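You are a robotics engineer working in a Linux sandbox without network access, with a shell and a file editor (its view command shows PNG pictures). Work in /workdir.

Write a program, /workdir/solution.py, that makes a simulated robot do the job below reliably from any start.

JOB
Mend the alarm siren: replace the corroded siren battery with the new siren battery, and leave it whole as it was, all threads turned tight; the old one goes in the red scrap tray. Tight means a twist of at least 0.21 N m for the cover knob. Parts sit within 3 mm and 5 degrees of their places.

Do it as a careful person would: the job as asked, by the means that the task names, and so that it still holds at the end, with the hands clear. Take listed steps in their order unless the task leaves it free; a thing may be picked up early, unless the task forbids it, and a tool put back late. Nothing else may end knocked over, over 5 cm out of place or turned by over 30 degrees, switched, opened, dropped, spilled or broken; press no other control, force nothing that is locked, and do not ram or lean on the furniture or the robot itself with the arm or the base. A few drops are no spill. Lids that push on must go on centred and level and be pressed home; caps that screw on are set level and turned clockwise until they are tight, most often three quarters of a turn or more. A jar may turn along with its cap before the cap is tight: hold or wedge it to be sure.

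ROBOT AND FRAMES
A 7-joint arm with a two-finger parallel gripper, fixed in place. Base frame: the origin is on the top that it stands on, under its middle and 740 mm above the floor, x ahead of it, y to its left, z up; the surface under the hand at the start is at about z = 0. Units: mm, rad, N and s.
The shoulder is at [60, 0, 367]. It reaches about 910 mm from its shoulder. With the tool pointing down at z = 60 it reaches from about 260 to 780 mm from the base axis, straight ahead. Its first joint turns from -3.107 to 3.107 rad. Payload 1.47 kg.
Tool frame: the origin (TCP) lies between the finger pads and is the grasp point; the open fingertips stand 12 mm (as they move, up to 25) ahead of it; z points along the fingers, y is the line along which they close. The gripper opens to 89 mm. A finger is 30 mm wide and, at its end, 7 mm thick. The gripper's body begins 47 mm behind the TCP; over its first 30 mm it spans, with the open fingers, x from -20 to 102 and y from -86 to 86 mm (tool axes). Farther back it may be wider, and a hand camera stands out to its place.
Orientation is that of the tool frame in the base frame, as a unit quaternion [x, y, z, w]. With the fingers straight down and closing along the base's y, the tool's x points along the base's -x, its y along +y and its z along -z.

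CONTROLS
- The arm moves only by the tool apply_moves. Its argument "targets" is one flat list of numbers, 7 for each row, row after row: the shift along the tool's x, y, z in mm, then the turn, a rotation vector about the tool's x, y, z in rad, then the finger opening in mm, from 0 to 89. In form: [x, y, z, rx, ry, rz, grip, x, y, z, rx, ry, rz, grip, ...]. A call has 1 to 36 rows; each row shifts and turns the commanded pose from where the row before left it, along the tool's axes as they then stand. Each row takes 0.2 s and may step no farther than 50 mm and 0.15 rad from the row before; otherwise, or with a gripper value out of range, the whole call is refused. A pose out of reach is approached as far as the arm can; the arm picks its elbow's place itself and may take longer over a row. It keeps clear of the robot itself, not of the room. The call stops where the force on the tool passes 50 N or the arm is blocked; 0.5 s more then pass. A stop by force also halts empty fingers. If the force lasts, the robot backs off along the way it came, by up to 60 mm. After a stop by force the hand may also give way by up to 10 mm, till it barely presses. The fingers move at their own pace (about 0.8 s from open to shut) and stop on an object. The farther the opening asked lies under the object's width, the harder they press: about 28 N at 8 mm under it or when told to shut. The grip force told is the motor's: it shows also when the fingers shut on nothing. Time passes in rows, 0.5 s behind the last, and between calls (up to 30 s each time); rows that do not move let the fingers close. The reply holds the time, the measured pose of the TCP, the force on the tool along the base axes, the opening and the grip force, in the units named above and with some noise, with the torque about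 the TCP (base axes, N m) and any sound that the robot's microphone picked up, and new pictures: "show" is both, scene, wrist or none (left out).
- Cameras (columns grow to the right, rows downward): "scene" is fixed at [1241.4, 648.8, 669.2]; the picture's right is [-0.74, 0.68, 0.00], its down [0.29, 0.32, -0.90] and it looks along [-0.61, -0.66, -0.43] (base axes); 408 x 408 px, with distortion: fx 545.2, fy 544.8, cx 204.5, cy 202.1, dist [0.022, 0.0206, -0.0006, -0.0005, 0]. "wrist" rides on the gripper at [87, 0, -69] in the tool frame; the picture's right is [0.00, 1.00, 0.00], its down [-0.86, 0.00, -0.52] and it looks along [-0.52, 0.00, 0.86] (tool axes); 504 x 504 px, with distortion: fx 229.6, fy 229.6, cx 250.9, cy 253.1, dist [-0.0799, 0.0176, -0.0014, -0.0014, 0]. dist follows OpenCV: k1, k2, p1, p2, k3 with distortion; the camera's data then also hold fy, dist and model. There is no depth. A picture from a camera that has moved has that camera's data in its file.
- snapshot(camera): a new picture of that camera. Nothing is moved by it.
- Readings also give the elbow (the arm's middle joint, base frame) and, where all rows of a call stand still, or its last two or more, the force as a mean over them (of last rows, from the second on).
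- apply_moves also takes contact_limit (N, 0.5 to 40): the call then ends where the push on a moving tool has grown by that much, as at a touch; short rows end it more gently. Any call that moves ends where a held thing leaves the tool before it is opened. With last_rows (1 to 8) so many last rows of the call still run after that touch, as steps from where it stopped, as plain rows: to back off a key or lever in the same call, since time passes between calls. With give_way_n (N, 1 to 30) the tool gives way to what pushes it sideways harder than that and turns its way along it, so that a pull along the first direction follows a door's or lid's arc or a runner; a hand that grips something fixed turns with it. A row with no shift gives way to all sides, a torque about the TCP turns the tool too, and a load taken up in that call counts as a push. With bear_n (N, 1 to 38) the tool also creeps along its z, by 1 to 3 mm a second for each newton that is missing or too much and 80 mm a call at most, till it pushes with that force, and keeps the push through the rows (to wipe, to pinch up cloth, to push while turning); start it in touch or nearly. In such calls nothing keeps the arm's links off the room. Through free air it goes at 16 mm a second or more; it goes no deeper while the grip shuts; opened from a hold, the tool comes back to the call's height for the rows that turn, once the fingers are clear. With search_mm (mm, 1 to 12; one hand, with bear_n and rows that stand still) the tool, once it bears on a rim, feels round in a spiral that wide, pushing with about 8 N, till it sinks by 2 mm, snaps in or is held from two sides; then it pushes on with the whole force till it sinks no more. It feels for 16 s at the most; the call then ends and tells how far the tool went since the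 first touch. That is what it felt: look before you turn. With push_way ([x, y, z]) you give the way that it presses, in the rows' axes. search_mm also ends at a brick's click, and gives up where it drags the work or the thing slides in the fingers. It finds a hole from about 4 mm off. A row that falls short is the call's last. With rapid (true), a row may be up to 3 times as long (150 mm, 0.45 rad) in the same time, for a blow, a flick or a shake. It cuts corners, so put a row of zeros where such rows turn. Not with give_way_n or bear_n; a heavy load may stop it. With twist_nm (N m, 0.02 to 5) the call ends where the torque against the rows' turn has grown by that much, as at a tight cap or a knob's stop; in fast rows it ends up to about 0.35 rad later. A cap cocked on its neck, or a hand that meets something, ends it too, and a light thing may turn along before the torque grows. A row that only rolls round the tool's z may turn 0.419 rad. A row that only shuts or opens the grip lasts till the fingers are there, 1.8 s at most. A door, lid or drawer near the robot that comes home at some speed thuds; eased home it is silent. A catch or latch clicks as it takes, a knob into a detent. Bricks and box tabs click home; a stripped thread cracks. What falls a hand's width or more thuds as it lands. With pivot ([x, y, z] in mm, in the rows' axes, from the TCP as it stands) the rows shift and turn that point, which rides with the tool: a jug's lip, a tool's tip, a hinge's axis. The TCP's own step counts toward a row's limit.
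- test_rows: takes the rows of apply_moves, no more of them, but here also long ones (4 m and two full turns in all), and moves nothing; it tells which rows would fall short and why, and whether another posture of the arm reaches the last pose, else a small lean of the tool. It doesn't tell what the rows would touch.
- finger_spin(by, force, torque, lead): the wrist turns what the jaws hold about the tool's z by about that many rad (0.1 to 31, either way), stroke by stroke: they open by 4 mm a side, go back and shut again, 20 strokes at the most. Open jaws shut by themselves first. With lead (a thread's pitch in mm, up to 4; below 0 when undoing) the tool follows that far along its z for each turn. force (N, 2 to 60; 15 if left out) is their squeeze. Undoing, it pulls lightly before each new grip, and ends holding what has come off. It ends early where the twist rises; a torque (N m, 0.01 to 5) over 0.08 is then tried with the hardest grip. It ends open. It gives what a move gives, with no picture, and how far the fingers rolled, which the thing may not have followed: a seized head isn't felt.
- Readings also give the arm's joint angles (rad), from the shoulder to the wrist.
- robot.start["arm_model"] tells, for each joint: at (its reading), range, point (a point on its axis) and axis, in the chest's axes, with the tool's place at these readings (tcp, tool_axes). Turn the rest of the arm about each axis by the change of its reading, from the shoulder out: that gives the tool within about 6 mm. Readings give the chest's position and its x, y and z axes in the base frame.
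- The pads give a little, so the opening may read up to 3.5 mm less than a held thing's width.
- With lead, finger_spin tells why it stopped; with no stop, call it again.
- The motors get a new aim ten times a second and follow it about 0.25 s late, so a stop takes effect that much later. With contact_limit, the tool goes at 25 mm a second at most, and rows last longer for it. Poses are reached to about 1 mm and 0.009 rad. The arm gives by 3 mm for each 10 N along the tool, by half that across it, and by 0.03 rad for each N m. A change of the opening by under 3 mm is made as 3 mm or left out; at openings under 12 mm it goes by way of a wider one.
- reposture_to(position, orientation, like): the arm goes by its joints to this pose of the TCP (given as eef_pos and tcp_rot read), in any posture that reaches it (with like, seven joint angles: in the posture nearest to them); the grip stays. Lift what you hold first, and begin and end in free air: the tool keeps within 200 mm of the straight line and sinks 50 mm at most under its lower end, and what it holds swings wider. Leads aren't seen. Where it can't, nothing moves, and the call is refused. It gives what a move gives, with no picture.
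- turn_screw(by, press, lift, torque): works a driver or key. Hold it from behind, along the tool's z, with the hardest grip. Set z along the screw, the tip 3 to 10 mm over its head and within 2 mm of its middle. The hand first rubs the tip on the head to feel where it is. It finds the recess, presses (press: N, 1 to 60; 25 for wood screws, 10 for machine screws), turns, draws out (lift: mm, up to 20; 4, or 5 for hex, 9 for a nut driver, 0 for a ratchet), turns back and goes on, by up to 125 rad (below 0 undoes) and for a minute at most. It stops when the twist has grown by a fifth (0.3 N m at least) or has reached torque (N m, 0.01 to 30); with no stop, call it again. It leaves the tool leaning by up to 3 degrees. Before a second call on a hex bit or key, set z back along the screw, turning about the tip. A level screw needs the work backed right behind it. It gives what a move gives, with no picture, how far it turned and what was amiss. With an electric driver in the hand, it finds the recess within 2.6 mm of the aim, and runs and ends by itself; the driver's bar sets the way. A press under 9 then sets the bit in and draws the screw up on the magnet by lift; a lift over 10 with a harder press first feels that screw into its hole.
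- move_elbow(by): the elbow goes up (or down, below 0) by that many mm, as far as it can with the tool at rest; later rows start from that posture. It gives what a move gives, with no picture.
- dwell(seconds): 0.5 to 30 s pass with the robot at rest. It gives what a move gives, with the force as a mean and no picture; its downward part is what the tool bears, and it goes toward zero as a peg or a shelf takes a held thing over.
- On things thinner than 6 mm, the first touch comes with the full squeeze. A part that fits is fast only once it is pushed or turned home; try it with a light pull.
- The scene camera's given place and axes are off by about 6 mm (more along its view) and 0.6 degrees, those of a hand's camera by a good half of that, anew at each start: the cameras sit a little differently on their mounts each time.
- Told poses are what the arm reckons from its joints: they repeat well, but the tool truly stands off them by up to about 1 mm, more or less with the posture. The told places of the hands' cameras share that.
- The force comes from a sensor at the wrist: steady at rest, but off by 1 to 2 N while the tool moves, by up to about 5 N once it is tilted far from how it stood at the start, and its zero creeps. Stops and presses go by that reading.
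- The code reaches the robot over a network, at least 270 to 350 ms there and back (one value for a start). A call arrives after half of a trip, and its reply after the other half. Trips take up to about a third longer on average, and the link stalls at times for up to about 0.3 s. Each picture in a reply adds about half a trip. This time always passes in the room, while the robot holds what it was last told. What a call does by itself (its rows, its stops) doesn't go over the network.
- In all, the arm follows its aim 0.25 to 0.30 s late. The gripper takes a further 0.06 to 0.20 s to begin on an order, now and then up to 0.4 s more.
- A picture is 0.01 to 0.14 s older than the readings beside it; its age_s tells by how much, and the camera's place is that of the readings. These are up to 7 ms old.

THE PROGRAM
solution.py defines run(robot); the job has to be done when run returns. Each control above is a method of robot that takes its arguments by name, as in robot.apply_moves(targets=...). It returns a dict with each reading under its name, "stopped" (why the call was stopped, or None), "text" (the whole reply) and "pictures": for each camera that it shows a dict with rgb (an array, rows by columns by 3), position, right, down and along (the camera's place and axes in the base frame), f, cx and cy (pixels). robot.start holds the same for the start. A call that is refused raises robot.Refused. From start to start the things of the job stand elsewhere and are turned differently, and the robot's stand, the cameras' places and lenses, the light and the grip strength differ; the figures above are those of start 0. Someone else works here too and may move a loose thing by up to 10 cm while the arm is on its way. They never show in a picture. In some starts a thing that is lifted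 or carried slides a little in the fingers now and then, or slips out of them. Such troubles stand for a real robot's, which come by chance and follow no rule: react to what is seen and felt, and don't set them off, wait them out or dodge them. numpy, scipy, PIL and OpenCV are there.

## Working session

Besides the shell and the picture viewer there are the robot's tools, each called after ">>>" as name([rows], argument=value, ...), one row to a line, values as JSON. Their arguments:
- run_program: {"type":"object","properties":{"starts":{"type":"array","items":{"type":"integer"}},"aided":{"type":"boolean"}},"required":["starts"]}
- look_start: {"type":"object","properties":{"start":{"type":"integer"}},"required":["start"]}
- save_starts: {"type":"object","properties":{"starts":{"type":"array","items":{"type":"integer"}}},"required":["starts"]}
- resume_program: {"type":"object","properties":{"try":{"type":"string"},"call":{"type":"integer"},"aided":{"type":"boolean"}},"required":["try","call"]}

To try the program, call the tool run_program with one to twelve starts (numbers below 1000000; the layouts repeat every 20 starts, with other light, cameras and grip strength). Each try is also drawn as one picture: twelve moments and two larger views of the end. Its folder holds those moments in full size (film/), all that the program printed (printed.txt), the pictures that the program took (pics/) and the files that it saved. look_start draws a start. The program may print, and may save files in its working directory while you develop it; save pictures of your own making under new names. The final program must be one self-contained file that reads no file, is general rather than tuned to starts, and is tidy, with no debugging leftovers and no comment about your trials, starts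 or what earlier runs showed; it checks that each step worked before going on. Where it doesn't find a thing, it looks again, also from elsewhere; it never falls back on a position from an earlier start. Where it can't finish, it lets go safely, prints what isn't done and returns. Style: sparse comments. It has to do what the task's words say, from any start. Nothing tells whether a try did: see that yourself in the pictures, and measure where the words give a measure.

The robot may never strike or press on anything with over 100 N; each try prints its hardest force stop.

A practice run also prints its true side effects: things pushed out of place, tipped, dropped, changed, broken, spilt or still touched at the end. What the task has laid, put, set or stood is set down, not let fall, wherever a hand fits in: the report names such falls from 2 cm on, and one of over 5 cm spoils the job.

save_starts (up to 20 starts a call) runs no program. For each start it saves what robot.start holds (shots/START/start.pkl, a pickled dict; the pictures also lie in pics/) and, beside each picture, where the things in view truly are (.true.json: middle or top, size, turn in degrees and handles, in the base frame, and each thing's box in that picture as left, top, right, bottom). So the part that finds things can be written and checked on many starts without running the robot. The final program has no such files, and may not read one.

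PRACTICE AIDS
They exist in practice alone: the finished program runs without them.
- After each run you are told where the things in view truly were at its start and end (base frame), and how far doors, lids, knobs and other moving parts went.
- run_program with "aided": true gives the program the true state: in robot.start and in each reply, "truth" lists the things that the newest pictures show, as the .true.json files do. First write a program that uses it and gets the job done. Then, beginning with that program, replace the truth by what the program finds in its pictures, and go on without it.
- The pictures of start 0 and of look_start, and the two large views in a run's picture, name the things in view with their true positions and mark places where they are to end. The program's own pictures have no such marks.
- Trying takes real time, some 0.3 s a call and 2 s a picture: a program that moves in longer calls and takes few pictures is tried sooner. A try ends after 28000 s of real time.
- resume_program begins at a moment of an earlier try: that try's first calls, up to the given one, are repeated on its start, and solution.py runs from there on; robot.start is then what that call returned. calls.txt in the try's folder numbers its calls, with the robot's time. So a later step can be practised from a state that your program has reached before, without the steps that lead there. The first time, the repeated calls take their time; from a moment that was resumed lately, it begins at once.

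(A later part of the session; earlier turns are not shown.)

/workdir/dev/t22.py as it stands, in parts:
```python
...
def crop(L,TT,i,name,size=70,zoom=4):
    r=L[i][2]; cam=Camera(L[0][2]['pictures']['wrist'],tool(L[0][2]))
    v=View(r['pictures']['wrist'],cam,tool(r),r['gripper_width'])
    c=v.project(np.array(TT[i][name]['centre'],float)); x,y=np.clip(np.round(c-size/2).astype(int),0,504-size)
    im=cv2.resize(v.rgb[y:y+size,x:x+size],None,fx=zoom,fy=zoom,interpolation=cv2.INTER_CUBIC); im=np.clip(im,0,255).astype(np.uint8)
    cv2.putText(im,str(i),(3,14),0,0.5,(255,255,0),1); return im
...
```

```bash
cd /workdir; sed -n 900,1329p solution.py
```

```text
        """Whether a thing is still where it was, seen from so close that much of it is hidden."""
        view, expected = self.view(), self.place[thing]
        if self.follow(thing, view) and apart(expected, self.place[thing]) < 3:
            return True
        self.place[thing] = expected
        return view.fill(expected, thing.parts[0]) > 0.7

    def awkward(self, tool, span, heights):
        """What speaks against a pose of the hand: things seen or felt in its way, and the wrist's limit."""
        turn = abs(self.arm.wrist_turn(tool[:3, 3], yaw_and_lean(tool)[0]))
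        depth = self.bench.depth(heights, carry(tool, hand_points(span + PLAY)))
        met = sum(apart(T, tool) < 30 and T[:3, 0] @ tool[:3, 0] > 0.8 for T in self.blocked)
        return 3 * max(depth + 3, 0) + 200 * met + 2 * turn + (turn / 1.8) ** 8

    def choose_grip(self, thing, grips, goals):
        """The grip that suits both where the thing is and where it goes."""
        heights = self.bench.slopes(self.shapes(without=thing))
        return min(grips, key=lambda grip: np.linalg.norm(grip[:2, 3]) + sum(
            min(self.awkward(self.arm.leant(T @ grip), thing.span(grip), heights) for T in places)
            for places in ([self.place[thing]], goals)))

    def straddle(self, thing, goals, grips=None):
        """Brings the open fingers around a thing, and follows it if it is moved meanwhile."""
        arm, misses = self.arm, 0
        for _ in range(TRIES):
            grip = self.choose_grip(thing, grips or thing.grips, goals)
            self.span = thing.span(grip)

            def tool(back=0):
                return arm.leant(self.place[thing] @ grip) @ pose((0, 0, -back))

            self.travel(arm.leant(at_height(self.place[thing] @ grip, 165)), self.span + PLAY)
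            facing_before = self.place[thing][:3, 0]
            if not self.see(thing, self.view()) or self.place[thing][:3, 0] @ facing_before < 0:
                continue
            self.go(tool(42), contact_limit=6)
            if not self.see(thing, self.view()):
                continue
            arm.reach(tool(30), within=0.7)
            touched = not arm.move(tool(), step=6, contact_limit=5)
            short = (inv(arm.tool) @ tool())[2, 3]
            if short < (3 if touched else 8) and self.unmoved(thing):
                return
            self.go(arm.aim @ pose((0, 0, -50)))
            misses += 1
            if misses % 2:
                self.see(thing, self.view())
            else:
                self.search(thing)
        raise Hitch(f"the fingers did not get around the {thing.name}")

    def take(self, thing, goals, grips=None):
        if self.held is thing:
            return
        self.straddle(thing, goals, grips)
        self.arm.fingers(0)
        if abs(self.arm.width - self.span) > 4.5:
            self.release()
            self.search(thing)
            raise Hitch(f"the fingers missed the {thing.name}")
        self.grasped(thing, self.place[thing])

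    def grasped(self, thing, T):
        """Notes how a thing sits in the hand, now that the fingers have squared it up."""
        hold = inv(self.arm.tool) @ T
        across = max([*hold[:3, :3].T, *-hold[:3, :3].T], key=lambda axis: axis[1])
        hold[:3, :3] = Rotation.align_vectors([(0, 1, 0)], [across])[0].as_matrix() @ hold[:3, :3]
        hold[1, 3] = 0
        self.held, self.hold = thing, hold

    def check_grip(self):
        thing = self.held
        if thing and (self.arm.width < self.span - 8 or "left the tool" in self.arm.stopped):
            self.held = None
            self.place[thing] = at_height(self.arm.tool @ self.hold, 0)
            self.arm.to_height(max(self.arm.tool[2, 3], 200))
            self.search(thing)
            raise Hitch(f"the {thing.name} slipped out of the fingers")

    def check_hold(self):
        """Measures how far the held thing has slid or swung in the fingers."""
        views, parts = [self.view()], self.held.in_hand
        self.check_grip()
        tool = self.arm.tool

        def best(guesses, slack):
            fits = [refine(views, tool @ guess, parts, slack, about=tool) for guess in guesses]
            return max(((inv(tool) @ T, match(views, T, parts)) for T in fits), key=lambda fit: round(fit[1], 1))

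        top = carry(self.hold, self.held.corners)[:, 2].min()
        depths = (top, top + 4, 0, 9, 14, 19, 23)
        hold, score = best([pose((0, 0, depth - top)) @ self.hold for depth in depths], IN_HAND)
        swung, swung_score = best([pose(turn=(0, a, 0)) @ hold for a in (0, -0.1, 0.1)], IN_HAND + (2, 0, 0, 0, 0.1, 0))
        if swung_score > score + 0.15:
            hold, score = swung, swung_score
        if score > LIKELY:
            self.hold = pose((0, -hold[1, 3], 0)) @ hold

    def placing(self, goal):
        """The tool's pose that sets the held thing on a goal, leaning only where the reach asks it."""
        tool = self.arm.leant(goal @ inv(self.hold))
        T = tool @ self.hold
        return pose((*(goal[:2, 3] - T[:2, 3]), goal[2, 3] - carry(T, self.held.corners)[:, 2].min())) @ tool

    def gap(self, goal):
        return carry(self.arm.tool @ self.hold, self.held.corners)[:, 2].min() - goal[2, 3]

    def hover(self, goals):
        """Carries the held thing to just above the handiest of the goals."""
        heights = self.bench.slopes(self.shapes())
        goal = min(goals, key=lambda T: self.awkward(self.placing(T), self.span, heights)
                   + 3 * np.linalg.norm(rotvec(inv(self.arm.aim) @ self.placing(T))))
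        self.travel(raised(self.placing(goal), 50))
        self.check_hold()
        return goal

    def lower(self, goal, fitted=False):
        """Lowers the held thing till it stands on its goal, even if it has slid in the fingers unseen.

        A fitted one is felt into its seat, and has to end there exactly.
        """
        arm = self.arm
        above, below, high, wide = (22, 8, 3, 4) if fitted else (SLIDE + 4, 20, SLIDE, 10)
        self.go(raised(self.placing(goal), above + 2), contact_limit=6)
        arm.reach(raised(self.placing(goal), above))
        self.check_hold()
        tool = self.placing(goal)
        if apart(tool, arm.tool) > 0.8:
            arm.reach(raised(tool, above - 2))
        touched = not arm.to_height(tool[2, 3] - below, step=2, contact_limit=4)
        self.check_grip()
        if fitted and touched and self.gap(goal) > 2.5:
            arm.feel_in()
            self.check_grip()
            if self.gap(goal) > high:
                self.check_hold()
        if not touched or self.gap(goal) > high or apart(arm.tool @ self.hold, goal) > wide:
            self.go(raised(arm.aim, 30))
            raise Hitch(f"the {self.held.name} did not come down on its place")
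        self.place[self.held] = goal

    def release(self):
        self.held = None
        self.arm.fingers(self.span + PLAY)
        self.go(self.arm.aim @ pose((0, 0, -45)))

    def set_down(self, goal, fitted=False):
        thing = self.held
        self.lower(goal, fitted)
        self.release()
        self.see(thing, self.view())

    def free_spot(self, thing, elbow_room, shapes):
        """A bare place on the table near the siren, within easy reach."""
        bench = self.bench
        room = bench.distance(bench.heights(shapes) == 0) - thing.radius
        radius = self.arm.radius(bench.points)
        worth = (4 * np.minimum(room, elbow_room) - np.linalg.norm(bench.points - self.siren[:3, 3], axis=-1)
                 + np.minimum(bench.distance(bench.others == 0), 170)
                 - 4 * np.maximum(340 - radius, 0) - 4 * np.maximum(radius - 620, 0))
        worth[(room < 8) | (radius < 280) | (radius > 700)] = -np.inf
        if not np.isfinite(worth.max()):
            raise Trouble(f"there is no room to put the {thing.name} down")
        return flat(*bench.points.reshape(-1, 3)[worth.argmax()], yaw_of(self.siren))

    def tipping_spot(self, lying):
        """A bare place with room for the hand to lean low over the table, and a low way back to the siren."""
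        bench, grip = self.bench, lying.tipping_grip
        heights = bench.heights(self.shapes(without=lying), 24)
        hand = np.vstack([hand_points(lying.span(grip) + PLAY), WRIST_UNDERSIDE])
        points = np.vstack([carry(grip, hand), carry(raised(TIPPED, 15) @ grip, hand),
                            lying.underside, 1.5 * lying.underside + TIPPED[:3, 3]])
        spots = bench.points[::4, ::4].reshape(-1, 3)
        radius = self.arm.radius(spots)
        spots = spots[(radius > 440) & (radius < 560) & (bench.at(heights, spots) == 0)]
        if not len(spots):
            raise Trouble(f"there is no room to stand the {lying.name} up")
        tall = bench.widened(bench.others, 90)
        return min((flat(*at, self.arm.bearing(at) + turn) for at in spots for turn in (0, -0.4, 0.4)),
                   key=lambda T: 30 * bench.depth(heights, carry(T, points)) + apart(T, self.place[lying])
                   + bench.depth(tall, np.linspace(T[:3, 3], self.siren[:3, 3], 16)))

    def tip_up(self, lying):
        """Moves a toppled thing into the open, and there gives it a turn toward upright."""
        spot = self.tipping_spot(lying)
        goals = turned(spot, 24 if lying.round else 1)
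        askew = min(np.linalg.norm(rotvec(inv(goal) @ self.place[lying])) for goal in goals)
        if self.held or apart(spot, self.place[lying]) > 25 or askew > 0.2:
            self.take(lying, goals[::2])
            self.lower(self.hover(goals))
            self.release()
            self.find(lying.upright)
            if lying not in self.place:
                return
        if lying.round:
            self.place[lying] = flat(*self.place[lying][:3, 3], yaw_of(spot))
        self.take(lying, [spot], [lying.tipping_grip])
        self.lower(self.hover([spot @ TIPPED]))
        self.release()
        self.find(lying.upright)

    def stand_up(self, thing):
        for _ in range(2 * TRIES):
            if self.lying(thing) in (thing, None):
                return
            self.tip_up(self.lying(thing))
        raise Trouble(f"the {thing.name} could not be stood up")


class Job(Worker):
    def __init__(self, robot):
        super().__init__(robot)
        pictures = robot.start["pictures"]
        self.first_views = [View(pictures["wrist"], self.camera, self.arm.tool, self.arm.width),
                            View(pictures["scene"], Camera(pictures["scene"]))]
        self.holder = None
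        self.failed_spots = []

    def repeat(self, step):
        """Tries a step until it goes through."""
        for tries_left in reversed(range(2 * TRIES)):
            try:
                for thing in (KNOB, NEW):
                    self.stand_up(thing)
                return step()
            except Hitch as hitch:
                if not tries_left:
                    raise
                print(f"Trying again: {hitch}.")

    def survey(self):
        """Finds the siren, the hand camera's true place, the loose things and the bare table."""
        arm = self.arm
        self.go(at_height(arm.aim, max(arm.aim[2, 3], 330)), grip=OPEN)
        here = arm.tool[:3, 3]
        T, score = max((locate([view], SIREN) for view in self.first_views), key=lambda fit: fit[1])
        elsewhere = [here] + [carry(flat(0, 0, 0, turn), here) for turn in (0.35, -0.35)]
        for centre in elsewhere if score < 0.25 else [None]:
            if centre is not None:
                T, score = locate(self.look_around([centre], here[2]), SIREN)
            if score >= 0.2:
                break
        else:
            raise Trouble("the siren is nowhere to be seen")
        self.go(arm.over(T[:3, 3], arm.aim[2, 3], yaw_and_lean(arm.aim)[0]))
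        views = self.look_around([T[:3, 3]], 290)
        self.camera.balance([view.raw for view in views])
        T = self.calibrate(views, locate(views, SIREN)[0])
        close = self.look_around([carry(T, (x, -10, 0)) for x in (60, -30)], 155)
        self.siren = self.calibrate(views + close, T)
        self.place = {COVER: self.siren @ COVER_SEAT, KNOB: self.siren @ KNOB_SEAT}
        for thing in (NEW, TRAY):
            T, score = locate(views, thing)
            if score > LIKELY and agreement(views, T, thing) > 0.6:
                self.place[thing] = T
        self.bench = Bench(views + close, self.shapes())
        for thing in (NEW, TRAY):
            if thing not in self.place:
                self.find(thing)

    def calibrate(self, views, T):
        if T is not None:
            T = refine(views, T, SIREN.parts, RESTING, (8, 5, 3, 2, 2), camera=self.camera)
        if T is None or match(views, T, SIREN.parts) < LIKELY:
            raise Trouble("the siren could not be made out")
        return T

    def fit(self, thing, goals):
        """Seats a thing in the siren, and checks that it sits there."""
        self.take(thing, goals)
        goal = self.hover(goals)
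        self.set_down(goal, fitted=True)
        miss = inv(goal) @ self.place[thing]
        if np.linalg.norm(miss[:3, 3]) > 3 or (not thing.round and np.linalg.norm(rotvec(miss)) > 0.07):
            raise Hitch(f"the {thing.name} does not sit in its place")

    def park(self, thing):
        """Sets a thing down on the table. A spot where that does not work is not tried again."""
        shapes = self.shapes(without=thing) + self.failed_spots
        if thing is KNOB:
            shapes.append(carry(self.free_spot(COVER, 35, shapes), COVER.corners))
        goals = turned(self.free_spot(thing, 75 if thing is KNOB else 35, shapes), 12 if thing is KNOB else 1)
        self.take(thing, goals)
        goal = self.hover(goals)
        self.failed_spots.append(carry(goal, thing.corners))
        self.set_down(goal)
        if self.place[thing][2, 3] > 2:
            raise Hitch(f"the {thing.name} does not stand on the table")
        self.failed_spots.pop()

    def knob_height(self):
        """How high the knob stands above the cover on its stud, or None if it is not on the stud."""
        views = [self.view()]
        on_stud = np.array([0.3, 0.3, 10, 0, 0, 0])
        fits = [refine(views, raised(self.siren @ KNOB_SEAT, z), KNOB.parts, on_stud) for z in (0, 6)]
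        T = max(fits, key=lambda fit: match(views, fit, KNOB.parts))
        if match(views, T, KNOB.parts) < SURE or apart(T, self.siren @ KNOB_SEAT) > 2.5:
            self.search(KNOB)
            return None
        self.place[KNOB] = T
        return T[2, 3] - KNOB_SEAT[2, 3]

    def turn_knob(self, by, **options):
        """Turns the knob between the fingers, in strokes that stay in the middle of the wrist's range."""
        arm, way = self.arm, math.copysign(1, by)
        x, y, lowest = (self.siren @ KNOB_SEAT @ KNOB.grips[0])[:3, 3]
        arm.fingers(self.span + PLAY)
        arm.reach(hang((x, y, max(arm.tool[2, 3], lowest + 2)), arm.bearing((x, y)) + way * QUARTER))
        arm.spin(by=by, force=20, lead=way * PITCH, **options)

    def unscrew(self):
        arm = self.arm
        self.straddle(KNOB, turned(self.siren @ KNOB_SEAT, 12))
        for _ in range(5):
            self.turn_knob(-28)
            if arm.stopped:
                break
        if "come off" in arm.stopped and abs(arm.width - self.span) < 4:
            self.grasped(KNOB, arm.tool @ inv(KNOB.grips[0]))
            return
        self.release()
        height = self.knob_height()
        if height is not None and height < 7:
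            raise Hitch("the knob is still on its thread")

    def inspect_holder(self):
        """Looks at the old battery, and notes which way round it sits."""
        self.place[OLD] = self.siren @ HOLDER
        grip = self.choose_grip(OLD, OLD.grips, [self.place[OLD]])
        self.travel(at_height(self.place[OLD] @ grip, 130), OLD.span(grip) + PLAY)
        self.see(OLD, self.view())
        found = self.place[OLD]
        self.holder = min(turned(self.siren @ HOLDER, 2), key=lambda T: abs(wrap(yaw_of(T) - yaw_of(found))))
        if apart(found, self.holder) > 4:
            self.holder = flat(*found[:2, 3], HOLDER[2, 3], yaw_of(found))

    def tray_goals(self):
        at = self.place[TRAY][:3, 3]
        bearing = self.arm.bearing(at)
        nearer = np.clip(self.arm.radius(at) - 700, 0, 12)
        return turned(flat(*at[:2], TRAY_FLOOR, bearing) @ flat(-nearer, 0), 2 if nearer else 8)

    def in_tray(self):
        """Whether the old battery shows inside the tray. If not, it is searched for."""
        for _ in range(TRIES):
            at = self.place[TRAY][:3, 3]
            self.travel(self.arm.over(at, 150, self.arm.bearing(at)), OPEN)
            view = self.view()
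            if self.see(TRAY, view):
                break
        inside = np.zeros_like(view.clear)
        view.paint(inside, carry(self.place[TRAY], slab(54, 69, 30, 40, 9)), 1)
        share = np.sum(inside & view.mask("olive")) / view.area(carry(self.place[TRAY], slab(29, 15, 44, 44)))
        if share > 0.35:
            return True
        self.find(OLD)
        return False

    def scrap(self):
        self.take(self.lying(OLD), self.tray_goals())
        for _ in range(TRIES):
            expected = self.place[TRAY]
            goal = self.hover(self.tray_goals())
            if self.see(TRAY, self.view_past_load()) and apart(expected, self.place[TRAY]) < 5:
                break
        self.lower(goal)
        self.release()
        if not self.in_tray():
            raise Hitch("the corroded battery is not in the tray")

    def screw_on(self):
        arm = self.arm
        if self.held or apart(self.place[KNOB], self.siren @ KNOB_SEAT) > 3:
            self.fit(KNOB, turned(self.siren @ KNOB_START, 12))
        self.straddle(KNOB, turned(self.siren @ KNOB_SEAT, 12))
        for _ in range(6):
            self.turn_knob(31, torque=SNUG)
            snug = "torque asked" in arm.stopped
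            if snug and arm.reply["fingers rolled"] < 1:
                for _ in range(2):
                    self.turn_knob(1.5, torque=TIGHT)
                break
        self.release()
        height = self.knob_height()
        if snug and height is not None and height < 2:
            return
        if height is not None:
            self.unscrew()
            self.park(KNOB)
        raise Hitch("the knob did not screw down tight")

    def check_all(self):
        views = self.look_around([self.siren[:3, 3]], 220)
        if match(views, refine(views, self.siren, SIREN.parts, RESTING / 30), SIREN.parts) < LIKELY:
            raise Trouble("the siren does not look whole")
        if not self.in_tray():
            self.repeat(self.scrap)

    def let_go(self):
        """Sets down whatever is held, and takes the hand clear."""
        try:
            if self.held:
                self.park(self.held)
        except (Trouble, self.arm.robot.Refused):
            if self.held:
                self.arm.to_height(20, step=4, contact_limit=4)
                self.arm.fingers(self.span + PLAY)
        self.arm.to_height(max(self.arm.tool[2, 3], 250))


def run(robot):
    job = Job(robot)
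    steps = [("find the siren", job.survey),
             ("unscrew the knob", job.unscrew),
             ("put the knob aside", lambda: job.park(KNOB)),
             ("put the cover aside", lambda: job.park(COVER)),
             ("find the corroded battery", job.inspect_holder),
             ("put the corroded battery in the tray", job.scrap),
             ("fit the new battery", lambda: job.fit(NEW, [job.holder])),
             ("fit the cover", lambda: job.fit(COVER, [job.siren @ COVER_SEAT])),
             ("screw the knob on tight", job.screw_on),
             ("check the result", job.check_all)]
    try:
        while steps:
            job.repeat(steps[0][1])
            steps.pop(0)
        print("The siren is mended, and the corroded battery is in the scrap tray.")
    except Exception as trouble:
        print(f"Stopped: {trouble}. Not done: {', '.join(name for name, _ in steps)}.")
    job.let_go()
```

```bash
cd /workdir; python3 - <<'E'
import glob, numpy as np, json
from PIL import Image, ImageDraw
runs=sorted(glob.glob('/workdir/runs/041_*'))
W=Image.new('RGB',(6*300,4*300))
def frac(p):
    a=np.asarray(Image.open(p).convert('RGB')).astype(float)[150:380,170:335]
    l=np.log(a+4); A=l[...,0]-l[...,1]; B=l[...,1]-l[...,2]; v=a.max(-1)
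    return ((A<-0.15)&(B>0.1)&(v>50)).mean(), ((A>-0.08)&(A<0.1)&(B>0.13)&(B<0.5)&(v>60)).mean(), (v<62).mean()
for i,r in enumerate(runs):
    ps=sorted(glob.glob(r+'/pics/*wrist.png'))
    f=[frac(p) for p in ps]
    new=[k for k in range(len(ps)) if f[k][0]>0.06 and f[k][2]>0.2][-1]
    old=[k for k in range(len(ps)) if f[k][2]>0.3][1]
    for j,k in enumerate((old,new)):
        im=Image.open(ps[k]).convert('RGB').crop((102,110,402,410))
        ImageDraw.Draw(im).text((5,5),r[-4:]+' '+('before ' if j==0 else 'after ')+ps[k].split('/')[-1],fill=(255,255,0))
        W.paste(im,(((2*i+j)%6)*300,((2*i+j)//6)*300))
W.save('/tmp/battery_views.png')
E
```

```text
(no output)
```

View /tmp/battery_views.png

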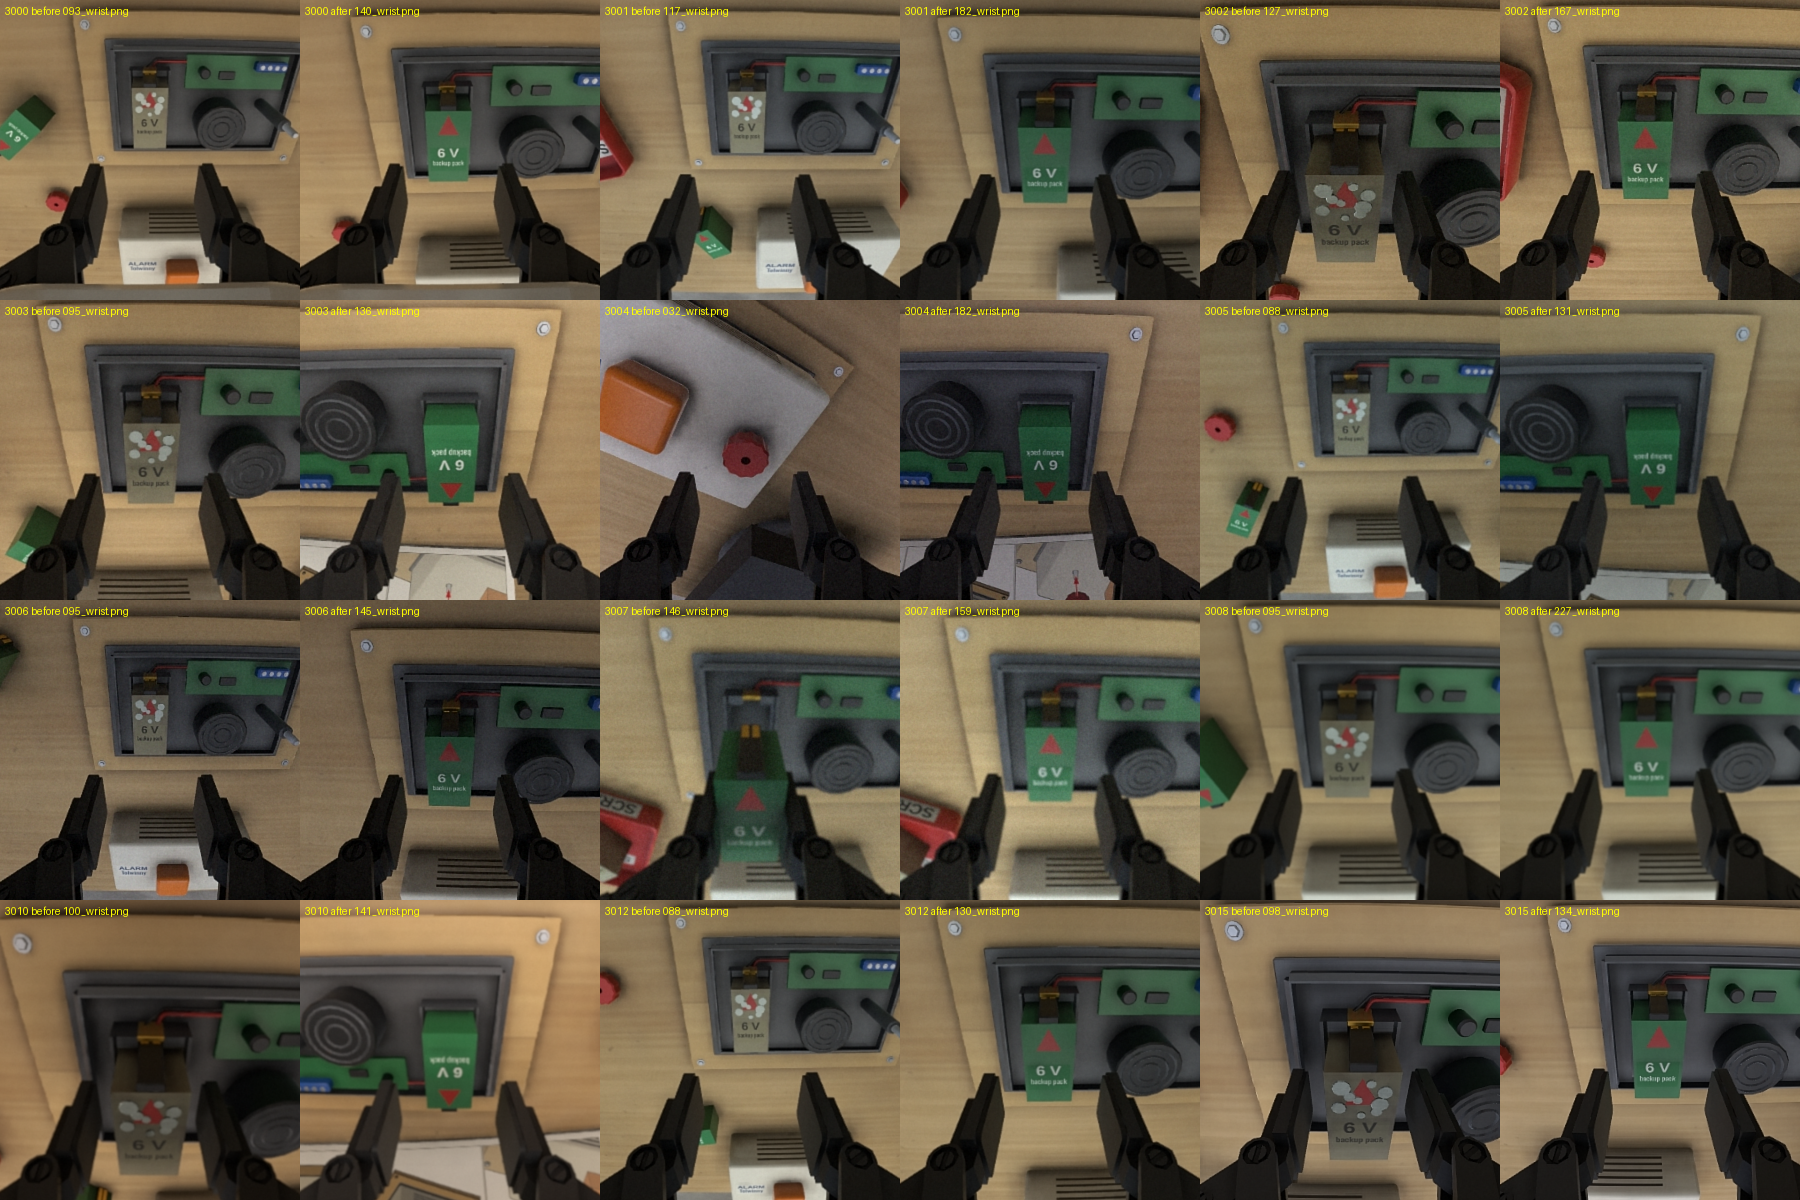

